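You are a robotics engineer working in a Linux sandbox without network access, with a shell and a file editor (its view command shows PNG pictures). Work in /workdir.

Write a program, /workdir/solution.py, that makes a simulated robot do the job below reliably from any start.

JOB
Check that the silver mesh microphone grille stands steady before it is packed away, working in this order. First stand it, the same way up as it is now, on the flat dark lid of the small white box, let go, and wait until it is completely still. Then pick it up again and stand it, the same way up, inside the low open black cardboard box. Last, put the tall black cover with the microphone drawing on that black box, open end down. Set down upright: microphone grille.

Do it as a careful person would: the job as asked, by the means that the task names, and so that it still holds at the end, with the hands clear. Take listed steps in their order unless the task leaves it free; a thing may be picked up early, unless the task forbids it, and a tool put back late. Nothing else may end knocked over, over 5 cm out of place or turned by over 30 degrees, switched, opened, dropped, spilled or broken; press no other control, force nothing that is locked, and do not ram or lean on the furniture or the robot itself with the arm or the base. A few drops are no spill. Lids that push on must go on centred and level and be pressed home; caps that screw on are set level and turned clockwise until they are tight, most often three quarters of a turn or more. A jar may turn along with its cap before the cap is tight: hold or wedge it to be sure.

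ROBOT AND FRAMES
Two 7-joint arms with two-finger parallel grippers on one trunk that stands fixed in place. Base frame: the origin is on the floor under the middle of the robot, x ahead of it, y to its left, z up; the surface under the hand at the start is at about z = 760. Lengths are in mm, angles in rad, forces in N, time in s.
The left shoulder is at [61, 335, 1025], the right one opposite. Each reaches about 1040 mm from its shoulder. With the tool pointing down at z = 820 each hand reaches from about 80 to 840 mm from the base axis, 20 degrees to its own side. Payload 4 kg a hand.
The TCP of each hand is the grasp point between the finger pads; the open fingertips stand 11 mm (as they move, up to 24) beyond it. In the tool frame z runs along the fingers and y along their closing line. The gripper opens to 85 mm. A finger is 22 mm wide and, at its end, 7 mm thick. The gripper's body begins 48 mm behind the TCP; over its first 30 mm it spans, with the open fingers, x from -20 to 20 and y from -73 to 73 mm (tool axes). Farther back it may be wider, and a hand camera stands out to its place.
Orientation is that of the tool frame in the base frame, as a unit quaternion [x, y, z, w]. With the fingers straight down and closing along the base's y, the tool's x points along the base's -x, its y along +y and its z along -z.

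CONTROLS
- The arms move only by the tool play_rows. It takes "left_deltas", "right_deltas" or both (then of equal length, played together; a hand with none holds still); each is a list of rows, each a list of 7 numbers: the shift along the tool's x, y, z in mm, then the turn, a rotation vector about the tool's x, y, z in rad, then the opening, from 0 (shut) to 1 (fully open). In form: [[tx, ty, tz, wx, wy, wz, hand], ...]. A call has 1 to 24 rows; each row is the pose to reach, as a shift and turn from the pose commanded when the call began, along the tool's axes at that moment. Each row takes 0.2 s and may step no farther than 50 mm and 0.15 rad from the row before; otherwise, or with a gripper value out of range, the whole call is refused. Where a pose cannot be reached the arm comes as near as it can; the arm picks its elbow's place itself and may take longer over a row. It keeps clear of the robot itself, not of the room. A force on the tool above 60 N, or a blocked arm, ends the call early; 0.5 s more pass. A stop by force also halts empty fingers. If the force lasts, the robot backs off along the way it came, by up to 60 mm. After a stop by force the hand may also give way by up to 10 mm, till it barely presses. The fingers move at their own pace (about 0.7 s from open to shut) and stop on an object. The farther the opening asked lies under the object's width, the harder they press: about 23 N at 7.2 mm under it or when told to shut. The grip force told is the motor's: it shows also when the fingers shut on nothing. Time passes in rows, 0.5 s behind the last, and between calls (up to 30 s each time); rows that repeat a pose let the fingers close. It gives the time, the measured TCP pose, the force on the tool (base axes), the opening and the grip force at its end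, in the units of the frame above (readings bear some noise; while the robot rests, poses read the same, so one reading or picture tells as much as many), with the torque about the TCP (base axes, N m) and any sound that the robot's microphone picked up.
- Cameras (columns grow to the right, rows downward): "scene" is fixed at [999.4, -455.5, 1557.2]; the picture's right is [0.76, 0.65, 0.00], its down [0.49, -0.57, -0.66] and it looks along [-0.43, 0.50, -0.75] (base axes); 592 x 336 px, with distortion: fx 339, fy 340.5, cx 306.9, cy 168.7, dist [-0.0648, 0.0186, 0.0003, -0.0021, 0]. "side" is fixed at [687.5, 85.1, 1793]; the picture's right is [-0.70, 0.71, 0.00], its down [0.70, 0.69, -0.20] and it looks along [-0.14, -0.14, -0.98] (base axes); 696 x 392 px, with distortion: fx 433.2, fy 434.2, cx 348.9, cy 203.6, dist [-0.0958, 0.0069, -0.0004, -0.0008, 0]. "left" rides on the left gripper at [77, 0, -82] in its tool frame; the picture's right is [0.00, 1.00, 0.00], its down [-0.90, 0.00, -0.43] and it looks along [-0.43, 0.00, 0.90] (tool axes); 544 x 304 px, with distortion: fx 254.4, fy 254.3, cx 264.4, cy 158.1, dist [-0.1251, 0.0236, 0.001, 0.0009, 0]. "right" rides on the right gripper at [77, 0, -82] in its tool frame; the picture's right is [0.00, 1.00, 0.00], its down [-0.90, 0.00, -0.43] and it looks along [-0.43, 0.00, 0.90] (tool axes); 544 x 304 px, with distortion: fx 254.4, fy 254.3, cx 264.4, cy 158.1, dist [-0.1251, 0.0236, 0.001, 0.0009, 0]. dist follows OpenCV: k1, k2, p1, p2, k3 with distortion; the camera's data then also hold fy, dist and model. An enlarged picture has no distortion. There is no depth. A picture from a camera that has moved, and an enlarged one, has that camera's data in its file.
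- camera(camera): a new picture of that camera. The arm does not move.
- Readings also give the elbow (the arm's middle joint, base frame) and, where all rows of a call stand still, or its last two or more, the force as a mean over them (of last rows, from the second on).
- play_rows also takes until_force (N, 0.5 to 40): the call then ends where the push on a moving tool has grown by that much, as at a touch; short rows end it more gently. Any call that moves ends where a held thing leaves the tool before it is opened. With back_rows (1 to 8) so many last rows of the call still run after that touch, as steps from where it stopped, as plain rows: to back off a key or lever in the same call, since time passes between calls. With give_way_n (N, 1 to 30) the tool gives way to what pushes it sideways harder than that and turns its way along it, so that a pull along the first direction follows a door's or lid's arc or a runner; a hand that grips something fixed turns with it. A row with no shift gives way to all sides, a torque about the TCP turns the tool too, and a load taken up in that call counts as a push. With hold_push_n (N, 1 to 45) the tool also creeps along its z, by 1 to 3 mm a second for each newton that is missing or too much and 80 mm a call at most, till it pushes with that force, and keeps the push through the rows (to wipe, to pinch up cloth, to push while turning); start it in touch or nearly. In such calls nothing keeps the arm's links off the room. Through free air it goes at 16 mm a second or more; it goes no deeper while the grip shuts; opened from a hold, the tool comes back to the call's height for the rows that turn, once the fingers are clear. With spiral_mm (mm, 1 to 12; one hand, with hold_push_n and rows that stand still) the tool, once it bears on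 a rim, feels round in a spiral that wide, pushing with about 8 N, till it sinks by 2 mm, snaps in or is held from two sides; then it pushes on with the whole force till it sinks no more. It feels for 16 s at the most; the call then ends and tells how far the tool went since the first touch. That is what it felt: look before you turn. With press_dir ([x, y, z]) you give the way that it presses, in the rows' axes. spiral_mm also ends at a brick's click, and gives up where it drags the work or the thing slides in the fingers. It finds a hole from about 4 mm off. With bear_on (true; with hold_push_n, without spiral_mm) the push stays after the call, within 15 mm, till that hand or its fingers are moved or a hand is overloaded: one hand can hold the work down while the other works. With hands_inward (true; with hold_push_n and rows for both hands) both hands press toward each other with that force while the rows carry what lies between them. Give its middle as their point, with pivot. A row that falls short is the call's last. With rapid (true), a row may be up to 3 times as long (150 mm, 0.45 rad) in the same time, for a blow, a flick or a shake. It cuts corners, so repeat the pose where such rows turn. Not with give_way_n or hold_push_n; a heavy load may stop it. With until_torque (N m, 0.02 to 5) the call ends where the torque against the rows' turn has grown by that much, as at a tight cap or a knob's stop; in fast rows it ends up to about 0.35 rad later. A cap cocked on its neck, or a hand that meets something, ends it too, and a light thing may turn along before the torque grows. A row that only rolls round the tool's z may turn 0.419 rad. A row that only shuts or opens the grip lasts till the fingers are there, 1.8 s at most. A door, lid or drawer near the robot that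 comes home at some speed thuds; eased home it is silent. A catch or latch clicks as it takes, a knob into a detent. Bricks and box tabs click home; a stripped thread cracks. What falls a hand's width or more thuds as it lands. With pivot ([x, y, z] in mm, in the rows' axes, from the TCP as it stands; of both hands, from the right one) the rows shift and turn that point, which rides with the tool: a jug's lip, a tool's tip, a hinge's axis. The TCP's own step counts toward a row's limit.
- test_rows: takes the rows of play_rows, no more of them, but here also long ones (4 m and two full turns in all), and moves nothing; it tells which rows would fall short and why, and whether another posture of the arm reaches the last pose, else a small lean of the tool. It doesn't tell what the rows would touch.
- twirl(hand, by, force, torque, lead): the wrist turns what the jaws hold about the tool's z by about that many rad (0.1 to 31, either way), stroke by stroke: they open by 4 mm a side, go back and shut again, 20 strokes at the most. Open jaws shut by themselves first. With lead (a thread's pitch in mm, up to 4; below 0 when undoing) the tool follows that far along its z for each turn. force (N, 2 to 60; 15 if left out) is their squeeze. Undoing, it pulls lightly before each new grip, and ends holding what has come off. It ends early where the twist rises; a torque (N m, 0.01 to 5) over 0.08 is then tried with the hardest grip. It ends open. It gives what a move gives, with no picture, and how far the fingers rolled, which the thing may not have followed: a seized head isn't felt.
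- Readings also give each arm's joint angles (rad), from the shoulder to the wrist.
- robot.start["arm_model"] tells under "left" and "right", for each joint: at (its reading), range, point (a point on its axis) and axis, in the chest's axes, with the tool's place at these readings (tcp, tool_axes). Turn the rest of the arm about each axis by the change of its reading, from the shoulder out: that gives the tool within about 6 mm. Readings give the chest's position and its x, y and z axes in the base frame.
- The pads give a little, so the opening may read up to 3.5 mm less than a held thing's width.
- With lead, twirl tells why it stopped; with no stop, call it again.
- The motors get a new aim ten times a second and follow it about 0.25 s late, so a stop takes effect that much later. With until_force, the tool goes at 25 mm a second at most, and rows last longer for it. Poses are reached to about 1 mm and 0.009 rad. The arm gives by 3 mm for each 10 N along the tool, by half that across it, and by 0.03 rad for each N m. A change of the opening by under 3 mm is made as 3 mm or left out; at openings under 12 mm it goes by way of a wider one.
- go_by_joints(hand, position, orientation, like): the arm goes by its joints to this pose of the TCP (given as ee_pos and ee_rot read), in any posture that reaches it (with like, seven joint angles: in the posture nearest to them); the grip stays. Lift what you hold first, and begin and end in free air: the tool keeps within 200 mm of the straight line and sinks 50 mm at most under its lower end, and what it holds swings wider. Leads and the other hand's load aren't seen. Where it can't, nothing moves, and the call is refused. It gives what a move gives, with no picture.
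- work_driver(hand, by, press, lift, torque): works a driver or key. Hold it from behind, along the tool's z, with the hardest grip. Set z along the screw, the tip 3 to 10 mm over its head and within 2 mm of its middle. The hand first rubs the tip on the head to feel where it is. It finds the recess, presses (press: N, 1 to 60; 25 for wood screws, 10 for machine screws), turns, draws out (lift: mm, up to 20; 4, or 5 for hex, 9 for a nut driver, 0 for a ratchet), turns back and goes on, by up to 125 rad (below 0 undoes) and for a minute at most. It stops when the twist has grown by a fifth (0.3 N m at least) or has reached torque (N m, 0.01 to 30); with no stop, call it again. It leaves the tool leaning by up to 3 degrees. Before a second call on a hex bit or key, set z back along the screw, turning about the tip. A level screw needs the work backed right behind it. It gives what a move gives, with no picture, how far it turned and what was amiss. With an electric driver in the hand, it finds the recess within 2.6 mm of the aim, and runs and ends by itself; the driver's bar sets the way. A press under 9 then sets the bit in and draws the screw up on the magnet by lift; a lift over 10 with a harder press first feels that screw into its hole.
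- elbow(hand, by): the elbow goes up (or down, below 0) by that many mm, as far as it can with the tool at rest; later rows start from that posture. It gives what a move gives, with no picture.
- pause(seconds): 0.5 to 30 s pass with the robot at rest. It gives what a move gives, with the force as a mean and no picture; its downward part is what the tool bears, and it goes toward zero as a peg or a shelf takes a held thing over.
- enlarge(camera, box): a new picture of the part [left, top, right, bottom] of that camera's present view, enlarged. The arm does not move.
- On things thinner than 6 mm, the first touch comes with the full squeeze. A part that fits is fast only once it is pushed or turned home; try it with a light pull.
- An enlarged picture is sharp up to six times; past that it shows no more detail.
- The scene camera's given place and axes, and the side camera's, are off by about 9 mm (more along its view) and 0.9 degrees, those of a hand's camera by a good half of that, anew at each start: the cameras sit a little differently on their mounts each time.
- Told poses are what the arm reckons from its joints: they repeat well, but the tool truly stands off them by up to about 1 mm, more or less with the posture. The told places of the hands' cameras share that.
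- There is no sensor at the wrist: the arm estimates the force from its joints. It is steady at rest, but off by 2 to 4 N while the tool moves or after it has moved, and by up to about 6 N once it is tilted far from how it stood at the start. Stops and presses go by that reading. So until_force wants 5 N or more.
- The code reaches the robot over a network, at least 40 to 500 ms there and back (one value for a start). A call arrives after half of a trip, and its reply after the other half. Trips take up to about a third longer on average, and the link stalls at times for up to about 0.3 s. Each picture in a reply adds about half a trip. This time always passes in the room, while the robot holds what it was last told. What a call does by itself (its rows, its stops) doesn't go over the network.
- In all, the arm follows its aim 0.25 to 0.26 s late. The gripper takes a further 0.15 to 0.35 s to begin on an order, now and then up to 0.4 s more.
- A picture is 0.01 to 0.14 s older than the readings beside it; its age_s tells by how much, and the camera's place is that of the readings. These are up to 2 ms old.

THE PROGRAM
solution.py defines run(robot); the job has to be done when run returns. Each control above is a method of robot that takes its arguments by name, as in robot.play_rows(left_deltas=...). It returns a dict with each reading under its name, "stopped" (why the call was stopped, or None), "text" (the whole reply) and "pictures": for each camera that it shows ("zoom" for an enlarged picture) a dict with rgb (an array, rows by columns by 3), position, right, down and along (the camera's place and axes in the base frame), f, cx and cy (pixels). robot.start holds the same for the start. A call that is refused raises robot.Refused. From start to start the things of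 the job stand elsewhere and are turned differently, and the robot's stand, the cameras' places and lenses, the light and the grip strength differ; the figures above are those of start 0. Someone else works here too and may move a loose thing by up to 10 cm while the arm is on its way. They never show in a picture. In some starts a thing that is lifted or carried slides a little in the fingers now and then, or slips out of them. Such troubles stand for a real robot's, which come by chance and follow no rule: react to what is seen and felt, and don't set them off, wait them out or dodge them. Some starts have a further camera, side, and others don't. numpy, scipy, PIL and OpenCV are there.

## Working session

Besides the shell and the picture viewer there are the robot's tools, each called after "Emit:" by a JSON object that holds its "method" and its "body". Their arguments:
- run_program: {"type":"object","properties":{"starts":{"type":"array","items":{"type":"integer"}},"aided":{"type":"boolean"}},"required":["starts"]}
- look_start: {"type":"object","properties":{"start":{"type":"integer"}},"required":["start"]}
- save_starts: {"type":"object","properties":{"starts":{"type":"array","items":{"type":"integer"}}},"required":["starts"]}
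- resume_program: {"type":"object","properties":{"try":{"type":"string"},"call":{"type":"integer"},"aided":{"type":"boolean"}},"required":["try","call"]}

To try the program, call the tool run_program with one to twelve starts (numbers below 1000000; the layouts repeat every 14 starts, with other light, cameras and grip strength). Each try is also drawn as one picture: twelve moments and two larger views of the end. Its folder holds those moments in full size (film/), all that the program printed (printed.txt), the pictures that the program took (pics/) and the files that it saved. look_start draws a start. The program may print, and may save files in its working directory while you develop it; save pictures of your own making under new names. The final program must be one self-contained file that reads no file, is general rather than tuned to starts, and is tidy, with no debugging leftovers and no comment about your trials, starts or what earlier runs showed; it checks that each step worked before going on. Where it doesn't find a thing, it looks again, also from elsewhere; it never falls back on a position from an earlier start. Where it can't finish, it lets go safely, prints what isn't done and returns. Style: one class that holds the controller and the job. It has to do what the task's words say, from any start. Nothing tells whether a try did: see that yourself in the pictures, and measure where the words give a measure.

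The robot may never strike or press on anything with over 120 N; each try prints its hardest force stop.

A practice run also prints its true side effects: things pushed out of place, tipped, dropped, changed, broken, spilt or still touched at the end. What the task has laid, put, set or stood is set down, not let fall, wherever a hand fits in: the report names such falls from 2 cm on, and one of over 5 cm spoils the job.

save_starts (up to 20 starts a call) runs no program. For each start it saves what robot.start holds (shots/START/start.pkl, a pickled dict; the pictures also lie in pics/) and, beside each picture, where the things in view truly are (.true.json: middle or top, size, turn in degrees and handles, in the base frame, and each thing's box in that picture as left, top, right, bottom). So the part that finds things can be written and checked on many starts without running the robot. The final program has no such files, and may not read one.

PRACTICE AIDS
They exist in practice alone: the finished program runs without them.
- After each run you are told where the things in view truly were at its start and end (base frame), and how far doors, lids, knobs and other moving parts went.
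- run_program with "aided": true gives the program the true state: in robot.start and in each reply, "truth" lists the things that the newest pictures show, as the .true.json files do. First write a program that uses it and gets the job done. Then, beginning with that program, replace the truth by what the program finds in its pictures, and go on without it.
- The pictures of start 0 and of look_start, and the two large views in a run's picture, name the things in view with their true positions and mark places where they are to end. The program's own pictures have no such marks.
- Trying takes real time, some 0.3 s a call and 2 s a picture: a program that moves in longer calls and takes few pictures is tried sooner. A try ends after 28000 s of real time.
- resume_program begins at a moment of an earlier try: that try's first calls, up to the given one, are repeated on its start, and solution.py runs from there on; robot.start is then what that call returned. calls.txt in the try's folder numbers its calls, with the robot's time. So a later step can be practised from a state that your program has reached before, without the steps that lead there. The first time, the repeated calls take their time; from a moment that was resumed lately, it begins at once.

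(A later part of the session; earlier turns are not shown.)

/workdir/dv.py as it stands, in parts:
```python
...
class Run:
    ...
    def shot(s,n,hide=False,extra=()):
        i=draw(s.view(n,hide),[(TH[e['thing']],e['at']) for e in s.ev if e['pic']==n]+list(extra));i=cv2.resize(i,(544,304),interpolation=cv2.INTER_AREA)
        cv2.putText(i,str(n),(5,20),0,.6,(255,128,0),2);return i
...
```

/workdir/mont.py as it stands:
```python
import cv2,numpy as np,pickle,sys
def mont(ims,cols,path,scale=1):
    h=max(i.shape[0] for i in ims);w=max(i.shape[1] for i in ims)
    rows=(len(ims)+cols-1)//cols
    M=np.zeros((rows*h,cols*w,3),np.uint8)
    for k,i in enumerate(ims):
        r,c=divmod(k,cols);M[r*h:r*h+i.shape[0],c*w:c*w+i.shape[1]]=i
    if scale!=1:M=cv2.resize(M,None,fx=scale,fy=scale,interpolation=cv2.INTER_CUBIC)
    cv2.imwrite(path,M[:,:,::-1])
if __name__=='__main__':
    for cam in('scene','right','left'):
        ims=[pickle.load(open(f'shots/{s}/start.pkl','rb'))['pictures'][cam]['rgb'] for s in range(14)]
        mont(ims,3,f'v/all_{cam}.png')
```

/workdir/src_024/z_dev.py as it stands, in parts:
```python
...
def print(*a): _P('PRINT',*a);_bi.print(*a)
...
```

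```bash
cd /workdir && cat dv.py lg.sh mkres.py src/z_dev.py mk.sh; sh lg.sh 026_start42 100 170 200
```

```text
import glob,json,time,pickle
exec(''.join(open(f'/workdir/src/{n}.py').read() for n in('a_geometry','b_shapes','c_vision')))
import lib,cal
from mont import mont
np.set_printoptions(precision=2,suppress=True,linewidth=170)
MOUNT=pose((77,0,-82));a=np.radians(25.5);MOUNT[:3,:3]=np.array([[0,1,0],[-np.cos(a),0,-np.sin(a)],[-np.sin(a),0,np.cos(a)]]).T
def lv(path,opening=85):
    p=lib.loadpic(path);c=pose(p['position']);c[:3,:3]=np.column_stack([p['right'],p['down'],p['along']])
    v=make_view(p,pose());blank_fingers(v,c@inverse(MOUNT),opening);return v
def truth(k):
    T={}
    for f in glob.glob(f'shots/{k}/pics/*.true.json')+glob.glob(f'shots/{k}/*.true.json'):
        d=json.load(open(f))
        for t in (d if isinstance(d,list) else d.get('things',[])):
            if 'centre' in t:T[t['name']]=t
    return T
NAMES={'grille':'microphone grille','cover':'microphone box lid','white box':'cable box lid','black box':'microphone box'}
def draw(view,items=(),scale=1):
    i=lib.gam(np.clip(np.nan_to_num(np.exp(view.colours)-12,nan=255),0,255).astype(np.uint8))
    i=cv2.resize(i,None,fx=scale,fy=scale,interpolation=cv2.INTER_CUBIC)
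    for th,p in items:
        c=clarity(th,p[None],view,.5)[:,0];px=(project(view,apply(p,th.edges))+.5)*scale-.5
        for s,v in zip(px,c):
            if np.isfinite(v):
                for u in s:cv2.circle(i,(int(u[0]*16),int(u[1]*16)),12,(0,255,0) if v>.45 else (255,255,0) if v>.3 else (255,0,0),-1,cv2.LINE_AA,4)
    return i
class Run:
    def __init__(s,name):
        s.d=glob.glob(f'/workdir/runs/{name}*')[0];s.rec,s.ev=pickle.load(open(s.d+'/rec.pkl','rb'))
        s.f=[f for f in sorted(glob.glob(s.d+'/pics/*.png')) if not f.split('/')[-1].startswith('000')]
    def view(s,n,hide=False,fingers=True):
        r=s.rec[n-1];v=make_view(lib.loadpic(s.f[n-1]),r['me'],r.get('tint'));v.r=r
        if fingers and (hide or not r['load']):blank_fingers(v,r['tool'],r['w'])
        if hide and r['load']:blank(v,apply(r['tool']@r['load'][1],TH[r['load'][0]].corners*1.03))
        return v
    def shot(s,n,hide=False,extra=()):
        i=draw(s.view(n,hide),[(TH[e['thing']],e['at']) for e in s.ev if e['pic']==n]+list(extra));i=cv2.resize(i,(544,304),interpolation=cv2.INTER_AREA)
        cv2.putText(i,str(n),(5,20),0,.6,(255,128,0),2);return i
TH={t.name:t for t in(GRILLE,WHITE_BOX,BLACK_BOX,COVER)}

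def tpose(r,th):
    t=r['T'][NAMES[th.name]];return level(np.r_[t['centre'][:2],t['foot_top_z'][0]],t['yaw']+(0 if th is WHITE_BOX else 90)),t['tilt']
# lg.sh run from to : compact log
cat /workdir/runs/$1*/log.txt | sed 's/ q \[.*el [0-9]*//; s/  */ /g; s/\[ /[/g; s/stopped in row//' | awk -v a=${2:-0} -v b=${3:-9999} '$1>=a && $1<=b' | cut -c1-${4:-130}
# mkres.py RUN call step [extra code]: dev build that resumes with the state of RUN at that call
from dv import *
import sys,os
R=Run(sys.argv[1]);n=int(sys.argv[2]);pic=max(i for i,r in enumerate(R.rec,1) if r['n']<=n);r=R.rec[pic-1]
known={e['thing']:e['at'].tolist() for e in R.ev if e['pic']<=pic and e['ok'] and e['where']!=['load']}
os.system('sh mk.sh dev')
open('solution.py','a').write(f'''
def run(robot):
    _D.log=open('log.txt','w')
    start=dict(robot.start);start.update(robot.camera(camera='left'))
    s=Dev(type('R',(),dict(start=start,Refused=robot.Refused,__getattr__=lambda _,k:getattr(robot,k)))())
    s.known={{k:np.array(v) for k,v in {known}.items()}};s.mount_error=np.array({r['me'].tolist()});s.desk_tint={float(r['tint'])}
    s.calibrate=lambda v:None;s.opening=min(85,start['left_grip_width']);_D.n={n}
    try:
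        {sys.argv[4] if len(sys.argv)>4 else 'pass'}
        for st in {sys.argv[3].split(',')}:
            if not s.attempt(getattr(s,st)):break
    finally:_pk.dump((_D.rec,_D.ev),open('rec.pkl','wb'))
''')


import pickle as _pk, traceback as _tb, builtins as _bi
np.set_printoptions(precision=1,suppress=True,linewidth=200)
_N={'grille':'microphone grille','cover':'microphone box lid','white box':'cable box lid','black box':'microphone box'}
_D=SimpleNamespace(log=None,T={},rec=[],n=0,ev=[],pic=0,t=0)
def _P(*a): _bi.print('%3d %5.1f'%(_D.n,_D.t),*a,file=_D.log,flush=True)
def print(*a): _P('PRINT',*a);_bi.print(*a)
def _err(thing,p):
    t=_D.T.get(_N[thing.name])
    if not t or p is None:return None
    c=apply(p,(0,0,thing.size[2]/2));e=c-t['centre']
    if thing is WHITE_BOX:e[2]=0
    return np.r_[e,0 if thing.round else (heading_of(p)-t['yaw']+45)%90-45,lean_of(p),t['tilt']]
_rec=recognised
def recognised(thing,at,view,*a):
    r=_rec(thing,at,view,*a);e=_err(thing,at);m=match(thing,at,view)
    _P('   see' if r else '   NOT',thing.name,'pic',_D.pic,place(at),'err',e,'m %.2f %.2f %.2f'%m)
    _D.ev.append(dict(pic=_D.pic,thing=thing.name,at=at,err=e,m=m,ok=r,where=[f.name for f in _tb.extract_stack()[-6:-1]]));return r
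class Dev(GrillePacker):
    def call(s,control,**k):
        r=super().call(control,**k);_D.n+=1;_D.t=r.get('time_s',_D.t)
        for t in r.get('truth',[]):
            if 'centre' in t and t['name'] in _N.values():
                o=_D.T.get(t['name'])
                if o and not s.load and np.linalg.norm(np.subtract(o['centre'],t['centre']))>6:_P('MOVED',t['name'],o['centre'],o['yaw'],'->',t['centre'],t['yaw'],t['tilt'])
                _D.T[t['name']]=t
        if control in('camera','enlarge'):
            _D.pic+=1;_D.rec.append(dict(tool=s.tool(),w=s.state['left_grip_width'],T=dict(_D.T),load=s.load and (s.load.thing.name,s.load.held),me=s.mount_error,tint=s.desk_tint,n=_D.n))
        elif 'right_deltas' not in k:
            extra=[l for l in r['text'].split('\n') if not l.startswith(('left_','right_','time','chest','truth','stopped')) and 'joints allow' not in l]
            T=s.tool();_P(control[:4],place(T),'az %.0f t %.0f'%(heading_of(T),180-lean_of(T)),'F',r.get('left_ft_force'),'w',r.get('left_grip_width'),r.get('left_grasp_force'),'q',np.array(r.get('left_joint angles')),'el %.0f'%r['left_elbow'][2],('STOP '+r['stopped'][:90]) if r['stopped'] else '',extra or '')
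        return r
    def calibrate(s,v):
        super().calibrate(v);_P('cal',np.round(place(s.mount_error),2).tolist(),np.round(turn_between(pose(),s.mount_error),2).tolist())
    def attempt(s,step): _P('=====',step.__name__);return super().attempt(step)
def run(robot):
    _D.log=open('log.txt','w')
    try:Dev(robot).run()
    finally:_pk.dump((_D.rec,_D.ev),open('rec.pkl','wb'))
_cl=Dev.check_load
def _check(s):
    th=s.load.thing;g=s.tool()@s.load.held;r=_cl(s)
    _P('   load',th.name,'pic',_D.pic,place(r),'err',_err(th,r),'shift',place(inverse(g)@r),turn_between(g,r));_D.ev.append(dict(pic=_D.pic,thing=th.name,at=r,err=_err(th,r),m=(0,0,0),ok=True,where=['load']));return r
Dev.check_load=_check
cd /workdir; cat src/a_geometry.py src/b_shapes.py src/c_vision.py src/d_robot.py > solution.py; [ "$1" = dev ] && cat src/z_dev.py >> solution.py; python -B -c "import solution"; wc -l solution.py
101 171.4 see grille pic 46 [864.8 -86.3 812.3] err [-1.2 0.7 1.8 0. 0. 0. ] m 1.00 0.69 0.00
102 174.6 play [813.2 -62.6 955.4] az -24 t 55 F [-0.6, -0.9, 0.2] w 48.0 0.0 
103 175.7 play [843.8 -78.2 931.9] az -24 t 55 F [-1.5, -0.9, 0.9] w 48.0 0.0 
104 175.7 see grille pic 47 [865.2 -86.1 812.3] err [-0.8 0.9 1.8 0. 0. 0. ] m 1.00 0.67 0.00
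105 179.2 play [855.2 -80.7 882.7] az -25 t 55 F [0.0, -2.3, 0.5] w 48.0 0.1 
106 179.2 see grille pic 48 [865.7 -86.7 812.3] err [-0.3 0.3 1.8 0. 0. 0. ] m 1.00 0.68 0.00
107 181.8 play [854.9 -80.9 882.6] az -25 t 55 F [-0.8, -0.5, -0.3] w 30.7 20.5 
109 183.5 play [854.1 -80.9 892.9] az -25 t 55 F [-0.5, -0.2, -1.2] w 30.7 21.1 
110 183.5 load grille pic 50 [864.6 -86.5 822.6] err [-0.4 0.5 1.1 0. 0. 0. ] shift [-0. 0. 0.] [0. 0. 0.]
111 183.5 see black box pic 51 [894. 7.4 760. ] err [1. 2.4 0. -0.4 0. 0. ] m 0.25 0.72 0.00
112 188.3 play [866.4 2.1 893.6] az -25 t 55 F [-1.3, -2.5, -0.2] w 27.6 0.1 STOP  18 (left hand): the held thing left the tool; the commanded pose is now the 
112 188.3 PRINT Setback: the hand did not get through:  18 (left hand): the held thing left the tool; the commanded pose is now the measured one
113 190.0 paus [866.4 2. 893.7] az -25 t 55 F [-0.9, -0.7, -0.3] w 28.1 0.0 
114 191.3 play [866.4 2.1 893.7] az -25 t 55 F [-0.8, -0.7, -0.2] w 34.8 0.1 
115 192.6 play [866.2 2.7 923.8] az -25 t 55 F [-0.2, -2.1, 0.3] w 34.8 0.1 
116 194.4 play [866.6 2.4 923.2] az -25 t 55 F [-0.2, -1.7, 0.6] w 85.2 0.0 
117 195.5 play [866.3 1.9 940.5] az -25 t 55 F [-0.5, -0.1, 0.1] w 85.2 0.2 
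118 196.9 play [799.4 43.5 940.4] az -22 t 55 F [-0.2, -1.7, 0.2] w 85.2 0.0 
120 196.9 see black box pic 53 [893. 6.9 760. ] err [-0. 1.9 0. 0. 0. 0. ] m 1.00 0.67 0.00
121 198.6 play [800.3 44. 954.1] az -22 t 55 F [-0.2, -0.3, -0.1] w 85.2 0.2 
122 199.7 play [825.2 20.4 954.9] az -25 t 55 F [-1.9, -0.6, 0.1] w 85.2 0.0 
124 199.7 NOT grille pic 55 [803.1 66.8 760. ] err [-77.9 54.8 -5.5 0. 0. 32. ] m 0.26 0.51 0.00
125 199.7 NOT grille pic 56 [818.4 85.5 777. ] err [-62.6 73.5 11.5 0. 0. 32. ] m 0.50 0.38 0.00
126 199.7 NOT grille pic 57 [813.3 79.8 760. ] err [-67.7 67.8 -5.5 0. 0. 32. ] m 0.33 0.43 0.00
127 203.7 play [825.2 20.4 955. ] az -25 t 55 F [-1.4, -0.4, 0.4] w 85.2 0.0 
128 204.6 play [824.7 20.9 969.9] az -25 t 55 F [-0.9, -1.7, -0.3] w 85.2 0.0 
129 206.4 play [640.2 95.3 989.6] az -25 t 55 F [-1.2, -2.1, 0.6] w 85.2 0.0 
130 212.2 go_b [419.9 150.1 1089.9] az -110 t 20 F [0.4, -1.6, -0.9] w 85.2 0.1 
132 215.8 go_b [379.9 20.3 1080.1] az -55 t 35 F [-0.2, -0.1, -0.5] w 85.2 0.0 
134 222.7 go_b [370.1 129.7 1070.3] az 15 t 30 F [-1.3, 0.0, -0.5] w 85.2 0.1 
136 227.4 go_b [639.9 -130.5 1020.2] az -5 t 55 F [-1.1, 0.6, -0.3] w 85.2 0.1 
138 230.9 go_b [599.5 39.9 1040. ] az -25 t 52 F [-0.7, -1.4, 0.3] w 85.2 0.1 
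139 230.9 cal [6.13, 4.61, 7.33] [0.1, -0.3, -0.13]
140 251.4 go_b [639.1 -130.6 1019.7] az -5 t 55 F [-1.7, 0.0, 0.4] w 85.2 0.0 
142 251.4 NOT grille pic 64 [784.2 180.9 760. ] err [-96.8 168.9 -5.5 0. 0. 32. ] m 1.00 0.37 0.00
143 251.4 NOT grille pic 65 [776.1 151.9 777. ] err [-104.9 139.9 11.5 0. 0. 32. ] m 1.00 0.36 0.00
144 251.4 NOT grille pic 66 [771.1 165.4 760. ] err [-109.9 153.4 -5.5 0. 0. 32. ] m 1.00 0.37 0.00
145 257.4 go_b [599.2 40.3 1040.1] az -24 t 52 F [-0.8, -0.6, -0.3] w 85.2 0.1 
147 257.4 NOT grille pic 68 [1044.2 83.4 777. ] err [163.2 71.4 11.5 0. 0. 32. ] m 1.00 0.37 0.00
148 257.4 NOT grille pic 69 [1069.4 83.2 760. ] err [188.4 71.2 -5.5 0. 0. 32. ] m 1.00 0.39 0.00
149 257.4 NOT grille pic 70 [1074.2 89.3 777. ] err [193.2 77.3 11.5 0. 0. 32. ] m 1.00 0.41 0.00
150 263.6 go_b [640.1 -129.8 1019.8] az -5 t 55 F [-0.5, -0.4, 0.3] w 85.2 0.0 
152 263.6 NOT grille pic 72 [828.5 220.1 760. ] err [-52.5 208.1 -5.5 0. 0. 32. ] m 1.00 0.35 0.00
153 263.6 NOT grille pic 73 [820. 228. 760.] err [-61. 216. -5.5 0. 0. 32. ] m 1.00 0.36 0.00
154 263.6 NOT grille pic 74 [820. 228. 760.] err [-61. 216. -5.5 0. 0. 32. ] m 1.00 0.37 0.00
155 269.4 go_b [600. 40.7 1040.2] az -25 t 52 F [-0.9, -0.8, -0.1] w 85.2 0.1 
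157 269.4 NOT grille pic 76 [1044.9 80.8 777. ] err [163.9 68.8 11.5 0. 0. 32. ] m 1.00 0.36 0.00
158 269.4 NOT grille pic 77 [1057.1 81.2 777. ] err [176.1 69.2 11.5 0. 0. 32. ] m 1.00 0.38 0.00
159 269.4 see grille pic 78 [991.1 99. 822.7] err [124.5 80.6 52.2 0. 34.8 32. ] m 1.00 0.77 0.00
159 269.4 PRINT Setback: the place is out of safe reach
160 273.6 paus [600.1 40.8 1040.1] az -25 t 52 F [-1.0, -0.7, -0.2] w 85.2 0.1 
161 275.3 play [600.1 40.8 1040.1] az -25 t 52 F [-1.0, -0.8, -0.2] w 85.2 0.0 
162 276.5 play [599.6 41.2 1069.7] az -25 t 52 F [-0.3, -0.5, -0.9] w 85.2 0.0 
163 277.4 play [599.5 41.2 1070. ] az -25 t 52 F [-0.3, -0.4, -0.7] w 85.2 0.0 
164 279.6 go_b [650.8 102.3 989.3] az -22 t 55 F [-0.8, -2.2, 0.8] w 85.2 0.1 
165 281.3 play [800.5 43.3 940.5] az -22 t 55 F [-1.2, -0.2, 0.5] w 85.2 0.0 
167 281.3 see black box pic 80 [893.3 7.2 760. ] err [0.3 2.2 0. 0.2 0. 0. ] m 1.00 0.67 0.00
167 281.3 PRINT Setback: the place is out of safe reach
168 283.8 paus [800.1 43.9 940.6] az -22 t 55 F [-1.3, -0.2, -0.2] w 85.2 0.0 
169 284.7 play [800.1 43.9 940.6] az -22 t 55 F [-1.3, -0.3, -0.3] w 85.2 0.1 
170 285.9 play [800.7 43.7 970.7] az -22 t 55 F [-1.4, -0.7, -0.9] w 85.2 0.0 
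```

```bash
cd /workdir && cat > q1.py <<'E'
from dv import *
R=Run('026_start42')
mont([R.shot(n) for n in (50,51,52,53,54,55,62,63,78)],3,'v/a.png')
for n in (50,52,54,78):print(n,R.rec[n-1]['T']['microphone grille'])
E
python q1.py; sh lg.sh 026_start42 28 100 170
```

```text
50 {'name': 'microphone grille', 'centre': [865.0, -87.0, 849.0], 'size': [48.0, 46.0, 55.0], 'yaw': -28.0, 'tilt': 0, 'foot_top_z': [822.0, 877.0]}
52 {'name': 'microphone grille', 'centre': [881.0, 12.0, 793.0], 'size': [48.0, 46.0, 55.0], 'yaw': -20.0, 'tilt': 32, 'foot_top_z': [755.0, 831.0]}
54 {'name': 'microphone grille', 'centre': [881.0, 12.0, 793.0], 'size': [48.0, 46.0, 55.0], 'yaw': -20.0, 'tilt': 32, 'foot_top_z': [755.0, 831.0]}
78 {'name': 'microphone grille', 'centre': [881.0, 12.0, 793.0], 'size': [48.0, 46.0, 55.0], 'yaw': -20.0, 'tilt': 32, 'foot_top_z': [755.0, 831.0]}
 28 73.0 see white box pic 15 [865.7 -85.4 760. ] err [-2.3 2.6 0. -0.3 0. 0. ] m 1.00 0.58 0.00
 29 73.0 cal [6.26, 4.74, 7.09] [0.1, -0.3, -0.14]
 30 76.6 play [778.3 -41.1 970.7] az -28 t 55 F [-1.0, -1.0, -0.4] w 85.2 0.1 
 31 78.1 play [639.8 14.3 990. ] az -28 t 55 F [0.4, -1.8, 0.3] w 85.2 0.0 
 32 84.3 go_b [448.3 66. 990. ] az -78 t 55 F [0.7, -0.8, -1.1] w 85.2 0.0 
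 33 85.2 play [449.4 65.6 954.9] az -77 t 55 F [1.7, -1.1, 1.4] w 85.2 0.0 
 35 85.2 see grille pic 18 [461.1 10.7 760. ] err [-0.9 1.7 0.5 0. 0. 0. ] m 1.00 0.71 0.00
 36 87.7 play [449. 65.6 954.7] az -77 t 55 F [2.1, -0.9, 0.6] w 66.5 0.0 
 37 89.4 play [457.7 26.6 837.7] az -77 t 55 F [1.4, -0.6, 0.7] w 66.5 0.0 
 38 89.4 see grille pic 19 [460.8 10.4 760. ] err [-1.2 1.4 0.5 0. 0. 0. ] m 1.00 0.73 0.00
 39 93.0 play [459.6 16.9 788.3] az -77 t 55 F [-0.4, 0.2, 0.9] w 66.5 0.1 
 40 93.0 see grille pic 20 [460.8 10.1 760. ] err [-1.2 1.1 0.5 0. 0. 0. ] m 1.00 0.70 0.00
 41 95.1 play [459.5 17.3 788.2] az -77 t 55 F [0.6, -1.1, -1.4] w 46.1 20.2 
 43 96.7 play [459.1 17. 799.2] az -77 t 55 F [0.5, -0.5, -2.9] w 46.1 20.0 
 44 96.7 load grille pic 22 [460.3 9.6 771. ] err [-0.8 0.6 -0.5 0. 0.1 0. ] shift [0. -0. 0.] [0. 0. 0.]
 45 98.7 play [458.6 17.3 942.8] az -78 t 55 F [1.6, -2.2, -1.3] w 42.5 0.1 STOP  5 (left hand): the held thing left the tool; the commanded pose is now the 
 45 98.7 PRINT Setback: the hand did not get up:  5 (left hand): the held thing left the tool; the commanded pose is now the measured one
 46 100.3 paus [458.9 17.4 942.6] az -77 t 55 F [0.9, -1.7, -0.2] w 42.5 0.1 
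 47 101.6 play [458.9 17.4 942.6] az -77 t 55 F [0.9, -1.6, -0.2] w 49.7 0.1 
 48 102.9 play [458.3 17.7 973. ] az -78 t 55 F [0.8, -1.9, -2.0] w 49.7 0.1 
 49 104.2 play [458.3 17.6 973. ] az -78 t 55 F [0.9, -1.9, -2.0] w 85.2 0.0 
 50 108.5 go_b [655.6 24.5 990.6] az -28 t 55 F [-1.0, -0.5, -1.5] w 85.2 0.1 
 51 110.0 play [777.2 -39.1 939.3] az -28 t 55 F [-1.0, -0.3, 0.3] w 85.2 0.0 
 53 110.0 see white box pic 24 [866.2 -86. 760. ] err [-1.8 2. 0. -0.1 0. 0. ] m 1.00 0.58 0.00
 54 110.0 cal [6.18, 4.66, 7.11] [0.09, -0.29, -0.14]
 55 113.3 play [777.3 -38.3 969.9] az -28 t 55 F [-0.7, -0.3, -0.1] w 85.2 0.1 
 56 114.8 play [639.9 16. 990.1] az -28 t 55 F [-0.8, -1.3, -0.2] w 85.2 0.0 
 57 119.5 go_b [447.4 65.6 989.5] az -78 t 55 F [2.0, -2.2, -0.6] w 85.2 0.0 
 58 120.5 play [447.7 66.7 955.2] az -78 t 55 F [1.2, -0.6, 0.3] w 85.2 0.1 
 60 120.5 see grille pic 27 [468.6 11.7 760. ] err [-0.4 1.7 0.5 0. 0. 0. ] m 1.00 0.70 0.00
 61 123.1 play [456.5 67.5 955.1] az -78 t 55 F [0.1, -1.4, -0.5] w 85.2 0.0 
 63 123.1 see grille pic 29 [468.5 11.7 760. ] err [-0.5 1.7 0.5 0. 0. 0. ] m 1.00 0.71 0.00
 64 125.7 play [457. 67.8 955.3] az -78 t 55 F [1.0, -1.2, -0.3] w 66.5 0.1 
 65 127.6 play [465.2 28.9 837.8] az -78 t 55 F [1.8, -0.7, 0.8] w 66.5 0.1 
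 66 127.6 see grille pic 30 [468.6 11.3 760. ] err [-0.4 1.3 0.5 0. 0. 0. ] m 1.00 0.71 0.00
 67 131.0 play [467.2 18.8 787.3] az -78 t 55 F [0.6, -0.1, 0.9] w 66.5 0.0 
 68 131.0 see grille pic 31 [468.9 11.1 760. ] err [-0.1 1.1 0.5 0. 0. 0. ] m 1.00 0.70 0.00
 69 133.2 play [467.1 18.7 787.6] az -77 t 55 F [1.2, -1.7, 0.6] w 45.6 17.1 
 71 135.3 play [466.9 18.9 799.4] az -77 t 55 F [1.5, -0.3, -2.7] w 45.6 20.1 
 72 135.3 load grille pic 33 [467.9 11.1 771.8] err [-0.1 1.1 0.3 0. 0. 0. ] shift [0. 0. 0.] [0. 0. 0.]
 73 137.4 play [467. 18.5 970. ] az -77 t 54 F [1.0, -1.8, -1.5] w 45.6 19.9 
 74 141.3 play [788.6 -45.1 970.2] az -27 t 55 F [-0.7, -1.4, 0.6] w 45.6 20.7 
 75 142.8 play [788.6 -44.3 874.2] az -27 t 55 F [-0.5, -1.4, 0.4] w 45.6 20.3 
 76 142.8 load grille pic 34 [795.3 -48.6 846.6] err [-0.8 0.5 1.1 0. 0.2 0. ] shift [0. -0. -0.] [0. 0. 0.]
 77 142.8 see white box pic 35 [866.9 -86.4 760. ] err [-1.1 1.6 0. -0.8 0. 0. ] m 0.53 0.51 0.00
 78 145.7 play [859.7 -81. 874.3] az -27 t 55 F [-1.3, -1.4, -0.1] w 45.6 20.5 
 79 146.7 play [859.8 -81.3 864.3] az -28 t 54 F [-0.4, -0.5, 1.2] w 45.6 20.2 
 80 146.7 load grille pic 36 [866.4 -85.4 836.7] err [-0.6 0.5 1.2 0. 0.2 1. ] shift [0. 0. 0.] [0. 0. 0.]
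 81 149.2 play [859.3 -83.3 850. ] az -28 t 54 F [-1.6, -1.6, 0.2] w 45.6 20.7 
 82 149.2 load grille pic 37 [865.9 -87.4 822.4] err [-1.1 -0.5 1.9 0. 0.3 1. ] shift [-0. 0. -0.] [0. 0. 0.]
 83 152.1 play [859.8 -83.1 839.8] az -28 t 55 F [-0.2, 0.3, 2.0] w 45.6 20.7 STOP  8 (left hand): the force on the tool changed by as much as was asked; the c 
 84 152.1 load grille pic 38 [866.7 -87.4 812.3] err [-0.6 -0.3 0.8 0. 0.5 0. ] shift [0. -0. 0.] [0. 0. 0.]
 85 153.9 play [859.3 -82.7 839.8] az -27 t 55 F [-1.2, -0.6, 0.9] w 65.3 0.0 
 86 156.2 play [860.1 -81.4 863. ] az -27 t 55 F [-0.3, -0.6, -0.2] w 65.3 0.0 
 87 157.4 play [824. -63.7 902.6] az -27 t 55 F [-0.2, -0.9, 0.7] w 65.3 0.1 
 88 160.1 paus [824.6 -62.9 903.9] az -27 t 55 F [-0.3, -1.2, 0.3] w 65.3 0.1 
 90 160.1 see grille pic 40 [864.9 -86.6 812.3] err [-1.1 0.4 1.8 0. 0. 0. ] m 1.00 0.65 0.00
 91 163.9 paus [824.6 -62.9 903.9] az -27 t 55 F [-0.4, -1.2, 0.3] w 65.3 0.1 
 93 163.9 see grille pic 42 [864.9 -86.6 812.3] err [-1.1 0.4 1.8 0. 0. 0. ] m 1.00 0.65 0.00
 93 163.9 ===== stand_in_box
 94 166.0 play [824.9 -63.5 941.7] az -27 t 55 F [-1.0, -1.2, 0.1] w 65.3 0.0 
 95 167.5 play [798.8 42.4 940.4] az -21 t 55 F [-0.7, -2.1, -0.4] w 65.3 0.1 
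 97 167.5 see black box pic 44 [892.8 6.4 760. ] err [-0.2 1.4 0. 0.3 0. 0. ] m 1.00 0.66 0.00
 98 169.2 play [799.4 43.5 954.1] az -21 t 55 F [-0.5, -0.3, -0.1] w 65.3 0.1 
 99 171.4 play [814. -62. 955.5] az -24 t 55 F [-0.7, -0.7, -0.5] w 65.3 0.0 
```

View /workdir/v/a.png

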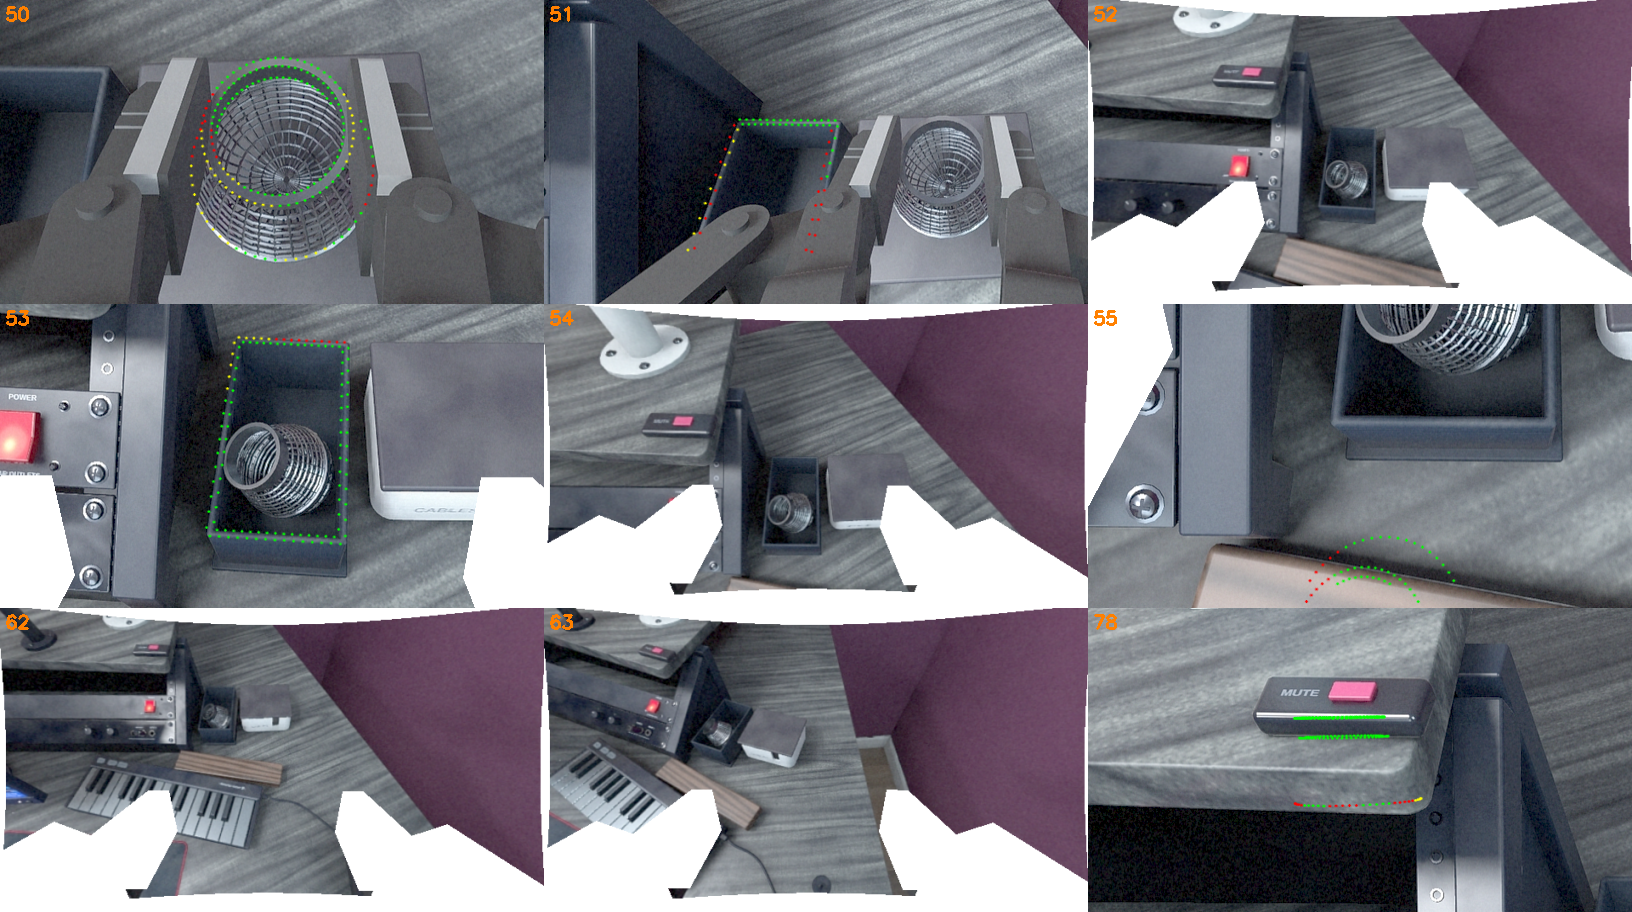

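```bash
cd /workdir && sh lg.sh 026_start46 105 166 190; cat > q1.py <<'E'
from dv import *
R=Run('026_start46')
ns=[i for i,r in enumerate(R.rec,1) if 126<=r['n']<=150]
print(ns)
mont([R.shot(n) for n in ns[-9:]],3,'v/a.png')
print(R.rec[ns[-1]-1]['T'])
E
python q1.py
```

```text
105 205.0 play [850.4 -3.6 967.9] az -23 t 55 F [1.8, 1.0, -2.6] w 85.2 0.0 
106 207.2 play [640.5 80.5 990.8] az -23 t 55 F [0.8, 0.5, -1.3] w 85.2 0.0 
107 212.3 go_b [490.4 -131.9 990.8] az -24 t 55 F [2.0, 1.5, -1.6] w 85.2 0.1 
109 212.3 see cover pic 54 [543.5 -153.8 760. ] err [0.5 1.2 0. 0.4 0. 0. ] m 1.00 0.60 0.00
110 214.9 play [490.6 -131.6 990.6] az -24 t 55 F [1.9, 1.6, -1.6] w 85.2 0.0 
111 217.1 play [499.6 -134.2 922. ] az -23 t 55 F [0.4, 0.8, 0.2] w 85.2 0.1 
112 217.1 see cover pic 55 [543.5 -154.3 760. ] err [0.5 0.7 0. 0.2 0. 0. ] m 1.00 0.56 0.00
113 220.8 play [508.4 -138.9 871.2] az -24 t 55 F [1.5, 1.5, -1.2] w 85.2 0.1 
114 220.8 see cover pic 56 [542.9 -154.8 760. ] err [-0.1 0.2 0. 0.4 0. 0. ] m 0.83 0.59 0.04
115 223.2 play [508.2 -138.9 872. ] az -24 t 55 F [1.4, 2.0, -0.5] w 70.0 7.1 
119 227.2 play [508.2 -138.4 882.3] az -24 t 55 F [1.7, 1.1, -2.8] w 70.0 6.7 
122 227.2 load cover pic 62 [543.3 -154.5 770.3] err [0.4 0.6 0.3 -0.2 0.1 0. ] shift [0. -0. -0.] [0. 0. 0.]
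123 231.6 play [508.2 -138.9 972.5] az -24 t 55 F [2.3, 0.7, -2.8] w 70.0 6.1 
124 234.7 play [729. -174.4 971.8] az -24 t 55 F [1.1, 1.0, -1.7] w 70.0 6.3 
130 234.7 load cover pic 68 [706.9 -162.9 874.6] err [32.3 -13.8 43.3 0.3 38. 56. ] shift [-63.4 1.4 14.8] [-0.7 37.9 -1.2]
132 234.7 see black box pic 70 [943.2 -42.8 760. ] err [0.2 2.2 0. 0. 0. 0. ] m 1.00 0.71 0.05
133 245.3 play [999.1 -62.8 973.3] az 158 t 93 F [2.3, 2.9, -0.5] w 67.2 0.0 STOP  14 (left hand): the held thing left the tool; the commanded pose is now the 
133 245.3 PRINT Setback: the hand did not get through:  14 (left hand): the held thing left the tool; the commanded pose is now the measured one
134 247.2 paus [999. -62.9 973.2] az 158 t 93 F [2.2, 2.9, -0.5] w 67.2 0.1 
135 248.5 play [999. -62.9 973.2] az 158 t 93 F [2.3, 2.9, -0.5] w 74.5 0.0 
136 250.0 play [998.9 -63.1 1002.7] az 158 t 93 F [1.8, 3.4, -1.9] w 74.5 0.0 
137 251.7 play [998.9 -63.1 1003.1] az 158 t 93 F [1.8, 3.5, -1.5] w 85.2 0.1 
138 252.9 play [998.9 -63.1 1003.1] az 158 t 93 F [1.8, 3.5, -1.5] w 85.2 0.0 
139 255.9 play [640.5 81.5 1002.8] az 160 t 93 F [1.9, 2.5, -1.6] w 85.2 0.0 
140 265.7 go_b [420. 149.5 1090.4] az -110 t 20 F [1.5, 0.5, 2.9] w 85.2 0.0 
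142 269.9 go_b [379.7 20.3 1080.7] az -55 t 35 F [1.9, 0.7, -0.2] w 85.2 0.0 
144 277.4 go_b [370.2 129.3 1070.1] az 15 t 30 F [0.2, -0.5, -1.0] w 85.2 0.1 
146 283.2 go_b [640.3 -130. 1020.7] az -5 t 55 F [1.1, 1.1, -1.8] w 85.2 0.0 
148 288.0 go_b [599.9 40.3 1039.6] az -25 t 52 F [1.5, 0.0, -0.6] w 85.2 0.0 
149 288.0 cal [0.29, -0.78, -5.92] [-0.32, -0.11, -0.09]
149 288.0 PRINT Setback: the place is out of safe reach
150 297.3 paus [599.9 40.3 1039.7] az -25 t 52 F [1.4, 0.0, -0.6] w 85.2 0.0 
151 298.4 play [599.9 40.3 1039.7] az -25 t 52 F [1.6, -0.1, -0.5] w 85.2 0.2 
152 299.9 play [600. 40.2 1069.9] az -25 t 52 F [1.6, 0.6, -1.8] w 85.2 0.1 
153 300.9 play [599.7 40. 1069.8] az -25 t 52 F [1.6, 0.4, -1.9] w 85.2 0.0 
154 302.0 play [599.7 40. 1069.8] az -25 t 52 F [1.4, 0.3, -1.9] w 85.2 0.0 
155 307.1 go_b [419.7 149.8 1089.9] az -110 t 20 F [0.9, 2.9, 2.2] w 85.2 0.0 
157 311.3 go_b [380.4 19.7 1080.2] az -55 t 35 F [1.8, 0.7, -0.1] w 85.2 0.0 
159 318.8 go_b [369.9 129.4 1069.2] az 15 t 30 F [1.0, -0.5, -0.7] w 85.2 0.1 
161 324.4 go_b [640.4 -130.1 1019.9] az -5 t 55 F [1.2, 0.8, -2.2] w 85.2 0.0 
163 328.7 go_b [600.1 40.2 1039.8] az -25 t 52 F [1.6, 0.6, -1.0] w 85.2 0.0 
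164 328.7 cal [0.29, -0.78, -5.92] [-0.32, -0.11, -0.09]
164 328.7 PRINT Setback: the place is out of safe reach
165 337.3 paus [600.1 40. 1039.7] az -25 t 52 F [1.5, 0.4, -1.0] w 85.2 0.0 
166 338.5 play [600.1 40. 1039.7] az -25 t 52 F [1.5, 0.5, -1.0] w 85.2 0.1 
[64, 65, 66, 67, 68, 69, 70, 71, 72, 73, 74, 75]
{'microphone grille': {'name': 'microphone grille', 'centre': [946.0, -22.0, 791.0], 'size': [48.0, 46.0, 55.0], 'yaw': 15.0, 'tilt': 0, 'foot_top_z': [764.0, 819.0]}, 'cable box lid': {'name': 'cable box lid', 'centre': [920.0, -178.0, 807.0], 'size': [102.0, 87.0, 8.0], 'yaw': -111.0, 'tilt': 0, 'foot_top_z': [803.0, 811.0]}, 'microphone box lid': {'name': 'microphone box lid', 'centre': [951.0, -78.0, 842.0], 'size': [71.0, 122.0, 126.0], 'yaw': 68.0, 'tilt': 89, 'foot_top_z': [775.0, 908.0]}, 'microphone box': {'name': 'microphone box', 'centre': [959.0, -28.0, 785.0], 'size': [70.0, 120.0, 50.0], 'yaw': -112.0, 'tilt': 0, 'foot_top_z': [760.0, 810.0]}}
```

View /workdir/v/a.png

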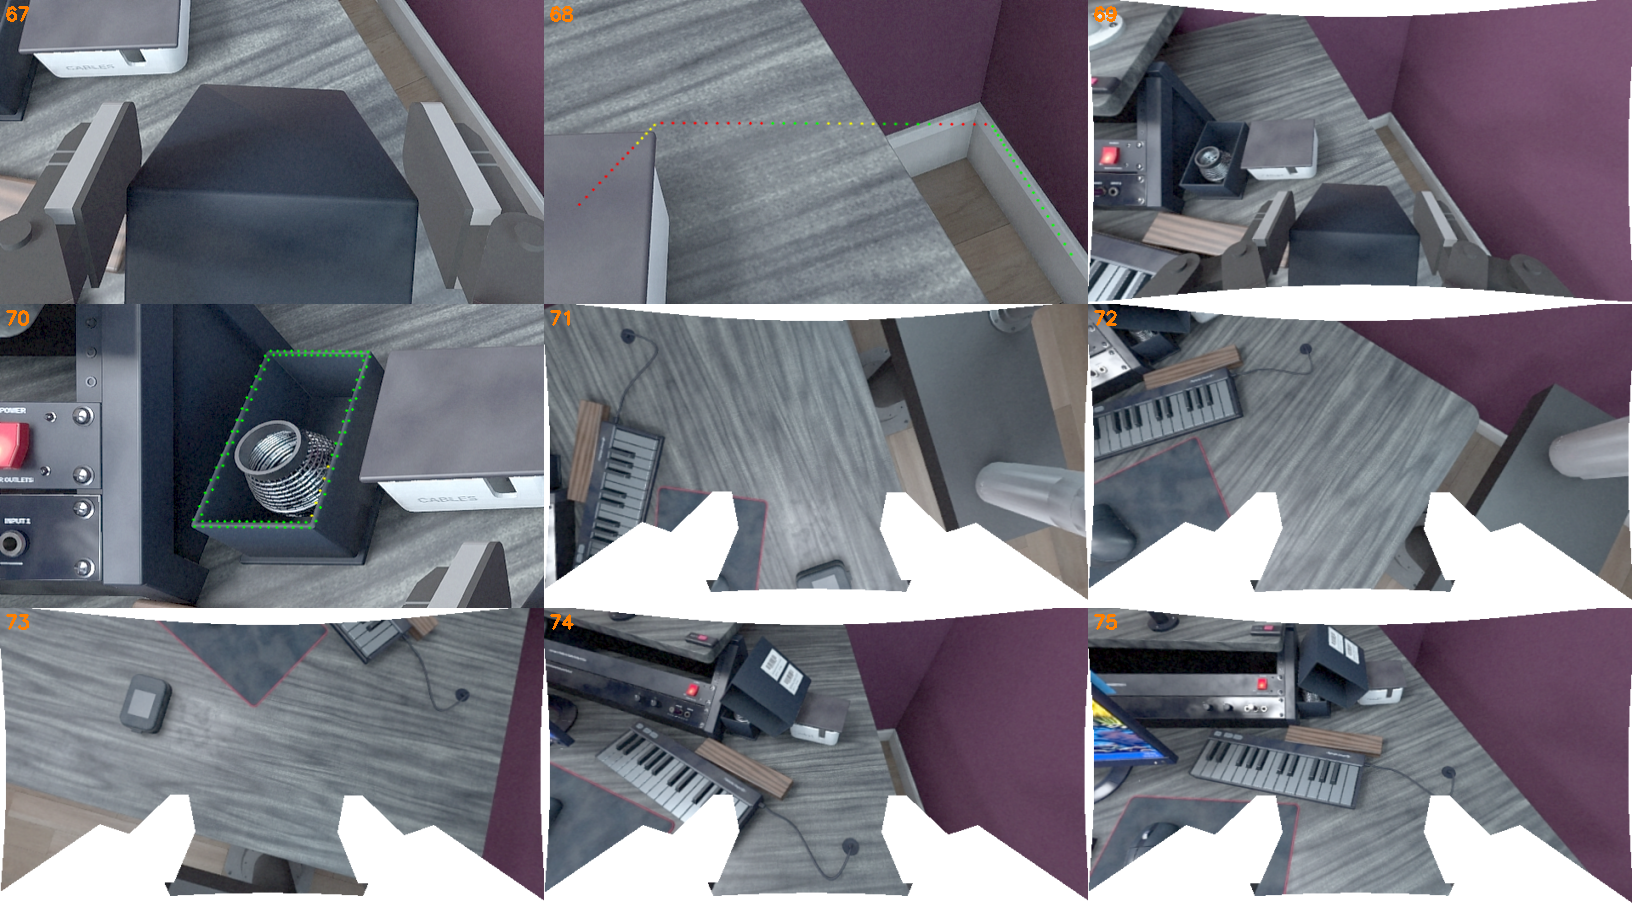

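```bash
cd /workdir && cat sl.py; ls runs | tr '\n' ' '; for p in 017 018 019 020 021 022 024 025 026; do python sl.py $p; done 2>&1 | cut -c1-200 | head -90
```

```text
from dv import *
import sys
for d in sorted(glob.glob('/workdir/runs/'+sys.argv[1]+'*')):
    R=Run(d.split('/')[-1]);prev=None;out=[]
    for n,r in enumerate(R.rec,1):
        if not r['load']: prev=None;continue
        t=r['T'][NAMES[r['load'][0]]];c=apply(inverse(r['tool']),t['centre'])
        if prev is not None and (np.linalg.norm(c-prev[0])>2.2 or abs(t['tilt']-prev[1])>2):
            w=r['tool'][:3,:3]@(c-prev[0]);h=level((0,0,0),heading_of(r['tool']))[:3,:3].T@w
            out.append('%s%.0f@%d [%.0f %.0f %.0f] t%d'%(r['load'][0][0],r['w'],r['n'],*h,t['tilt']))
        prev=(c,t['tilt'])
    print(d.split('/')[-1],'; '.join(out))
002_start3 002_start7 003_start0 004_start0 005_start0 006_start1 006_start2 006_start4 006_start8 007_start2 008_start2 009_start2 010_start0 010_start1 011_start0 012_start0 013_start15 013_start18 014_start15 014_start18 015_start15 015_start18 016_start15 016_start18 017_start14 017_start16 017_start17 017_start19 017_start20 017_start21 017_start22 017_start23 017_start24 017_start25 017_start26 017_start27 018_start8 019_start22 019_start28 019_start29 019_start30 020_start30 020_start31 020_start32 020_start33 020_start34 020_start35 020_start36 020_start37 020_start38 020_start39 020_start40 020_start41 021_start40 022_start40 023_start0 023_start10 023_start3 023_start9 024_start0 024_start1 024_start10 024_start3 024_start4 024_start5 024_start7 024_start9 025_start10 025_start11 025_start12 025_start3 025_start40 025_start5 025_start6 025_start7 026_start42 026_start43 026_start44 026_start45 026_start46 026_start47 026_start48 026_start49 026_start50 026_start51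 026_start52 026_start53 017_start14 c70@150 [-0 0 -1] t8; c70@159 [1 -0 -1] t1
017_start16 g48@81 [0 0 -9] t1; c70@160 [-5 -1 -9] t7; c70@170 [-4 1 -5] t5; c70@178 [0 -1 0] t8; c70@190 [0 0 0] t1
017_start17 g46@50 [-2 -1 -2] t0; c70@140 [-2 -0 -5] t7; c70@152 [-2 0 -4] t3; c70@164 [0 0 -0] t0; c70@175 [1 -1 -0] t8; c70@184 [-0 1 0] t0
017_start19 c70@129 [-5 1 -9] t6; c70@139 [-0 0 1] t0; c70@147 [1 -1 0] t8; c70@159 [-1 -0 -0] t0; c70@178 [0 -0 -0] t8; c70@190 [1 1 0] t0
017_start20 c70@197 [0 1 0] t8; c70@209 [-1 0 0] t1
017_start21 c70@178 [2 -0 0] t1; c70@192 [-0 0 -1] t8; c70@201 [-0 -0 1] t0
017_start22 g46@50 [-2 -0 -2] t0; g30@149 [-1 0 -5] t1; g30@194 [-1 0 -5] t1
017_start23 g46@50 [-2 -1 -2] t0; c70@132 [-0 1 -2] t1; c70@143 [-2 0 -3] t7; c70@155 [-0 1 -8] t1; c70@167 [-3 0 -2] t4; c70@176 [1 -1 0] t0; c70@181 [-0 0 -1] t8; c70@190 [-0 0 -0] t0
017_start24 g48@50 [2 -1 1] t0; c70@146 [-0 0 0] t8; c70@158 [0 -0 0] t0
017_start25 c70@142 [0 -1 -0] t8; c70@151 [-0 1 0] t0
017_start26 c70@142 [-1 -0 0] t8; c70@154 [0 -0 -1] t0
017_start27 c70@143 [1 -0 0] t8; c70@155 [-1 0 0] t0
Traceback (most recent call last):
  File "/workdir/sl.py", line 4, in <module>
    R=Run(d.split('/')[-1]);prev=None;out=[]
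  File "/workdir/dv.py", line 29, in __init__
    s.d=glob.glob(f'/workdir/runs/{name}*')[0];s.rec,s.ev=pickle.load(open(s.d+'/rec.pkl','rb'))
                                                                      ~~~~^^^^^^^^^^^^^^^^^^^^^
FileNotFoundError: [Errno 2] No such file or directory: '/workdir/runs/018_start8/rec.pkl'
019_start22 g46@50 [-2 0 -1] t0; c70@128 [-1 1 -2] t2; c70@142 [0 -0 0] t8; c70@154 [-0 0 -0] t0
019_start28 c70@127 [-6 -0 -9] t8; c70@137 [-0 -0 1] t0; c70@142 [0 -1 -0] t8; c70@151 [0 -1 -1] t0
019_start29 c70@141 [0 -1 -1] t8; c70@150 [0 -0 -0] t0
019_start30 
020_start30 c70@145 [-0 0 -1] t8; c70@154 [-0 1 -0] t0
020_start31 c66@131 [-209 -59 -99] t0; c70@180 [-3 1 -4] t4; c70@188 [-3 -1 -6] t7; c70@200 [1 -1 -0] t0
020_start32 c70@139 [-0 1 0] t8; c70@148 [0 -1 1] t0
020_start33 c70@140 [-1 0 1] t8; c70@152 [-0 1 1] t0
020_start34 g46@50 [-4 0 -2] t2; c70@140 [-1 0 0] t8; c70@152 [1 -0 0] t1
020_start35 c70@146 [-1 -1 0] t8; c70@158 [0 -0 1] t0
020_start36 c70@145 [-1 1 -0] t9; c70@157 [1 0 0] t1
020_start37 c70@132 [2 0 2] t1; c70@141 [-3 1 -4] t4; c70@149 [1 -1 -0] t9; c70@161 [-0 -0 -0] t0
020_start38 c70@140 [1 0 2] t1; c70@141 [-1 -0 -2] t0; c70@146 [1 -2 -1] t7; c70@158 [0 0 0] t2
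020_start39 c70@144 [-0 0 0] t8; c70@153 [0 0 1] t0
020_start40 
020_start41 c70@142 [1 1 -0] t8; c70@151 [-1 -0 -0] t0
021_start40 
022_start40 c70@214 [-0 -0 0] t8; c70@223 [-0 -1 -0] t0
024_start0 c70@178 [-0 1 -1] t8; c70@187 [-1 -0 -1] t1
024_start1 
024_start10 
024_start3 
024_start4 c70@177 [-0 0 -0] t8; c70@189 [-0 0 1] t0
024_start5 c70@129 [-4 -0 -8] t7; c70@139 [-1 1 -1] t2
024_start7 
024_start9 c70@220 [-3 0 -6] t6; c70@229 [-0 0 2] t1; c70@237 [0 -1 -0] t8; c70@249 [-0 -0 -0] t1
025_start10 c70@138 [-2 -1 -5] t7; c70@150 [-0 1 0] t1
025_start11 c70@137 [-1 -1 -1] t8; c70@149 [-0 0 -8] t3; c70@178 [0 -0 -0] t9; c70@191 [-1 1 0] t2; c70@211 [-0 -1 -1] t9; c70@223 [-2 -1 -0] t3; c70@253 [-1 -1 -1] t9; c70@265 [-1 -0 -1] t1
025_start12 g48@48 [1 2 2] t1; c70@127 [0 2 0] t0
025_start3 g47@56 [-0 -0 1] t4; c70@142 [-5 -0 -16] t8; c70@154 [-2 1 -1] t1
025_start40 c70@123 [-1 0 -3] t2; c70@137 [0 1 1] t8; c70@149 [1 -0 0] t0
025_start5 g46@48 [-4 -0 -1] t2; c70@124 [-3 -1 -4] t4; c70@133 [0 0 -0] t0; c70@178 [-1 -1 0] t0; c70@192 [-1 -1 -4] t7; c70@204 [-0 0 1] t1
025_start6 c70@177 [0 -1 -1] t87; c70@194 [1 -2 0] t92; c70@215 [-1 -1 -4] t86; c70@224 [-0 1 0] t89; c70@248 [-0 -1 1] t88; c70@254 [-2 1 -8] t85; c70@262 [-2 0 -5] t89; c70@286 [-0 -1 -4] t87; c70@2
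025_start7 c70@166 [-0 -1 0] t1; c70@172 [0 3 -0] t1; c70@180 [-1 -1 -1] t8; c70@192 [3 -0 2] t2; c70@215 [-0 0 1] t7; c70@224 [1 1 1] t0
026_start42 
026_start43 c70@146 [-4 0 -4] t8; c70@158 [-1 -1 1] t2
026_start44 g46@48 [-3 -1 0] t1; c70@140 [-1 -0 0] t8; c70@149 [-0 0 -0] t1
026_start45 c70@141 [0 -1 -0] t8; c70@153 [-1 -0 0] t0
026_start46 g30@88 [-1 -0 -4] t1; c70@125 [-60 2 -41] t56
026_start47 c70@137 [1 -1 0] t8; c70@149 [-1 1 0] t0
026_start48 c70@140 [-0 -1 1] t7; c70@152 [0 0 -1] t2
026_start49 c70@140 [-0 1 0] t8; c70@152 [0 -0 0] t0
026_start50 c70@135 [-1 -1 -0] t8; c70@144 [0 0 -0] t0
026_start51 g47@48 [0 -1 -3] t0; c70@142 [-1 -1 -0] t8; c70@154 [-0 -1 0] t0
026_start52 c70@134 [1 -1 -2] t8; c70@146 [-1 0 -0] t1
026_start53 c70@142 [-0 -0 -0] t8; c70@151 [0 -0 0] t0
```

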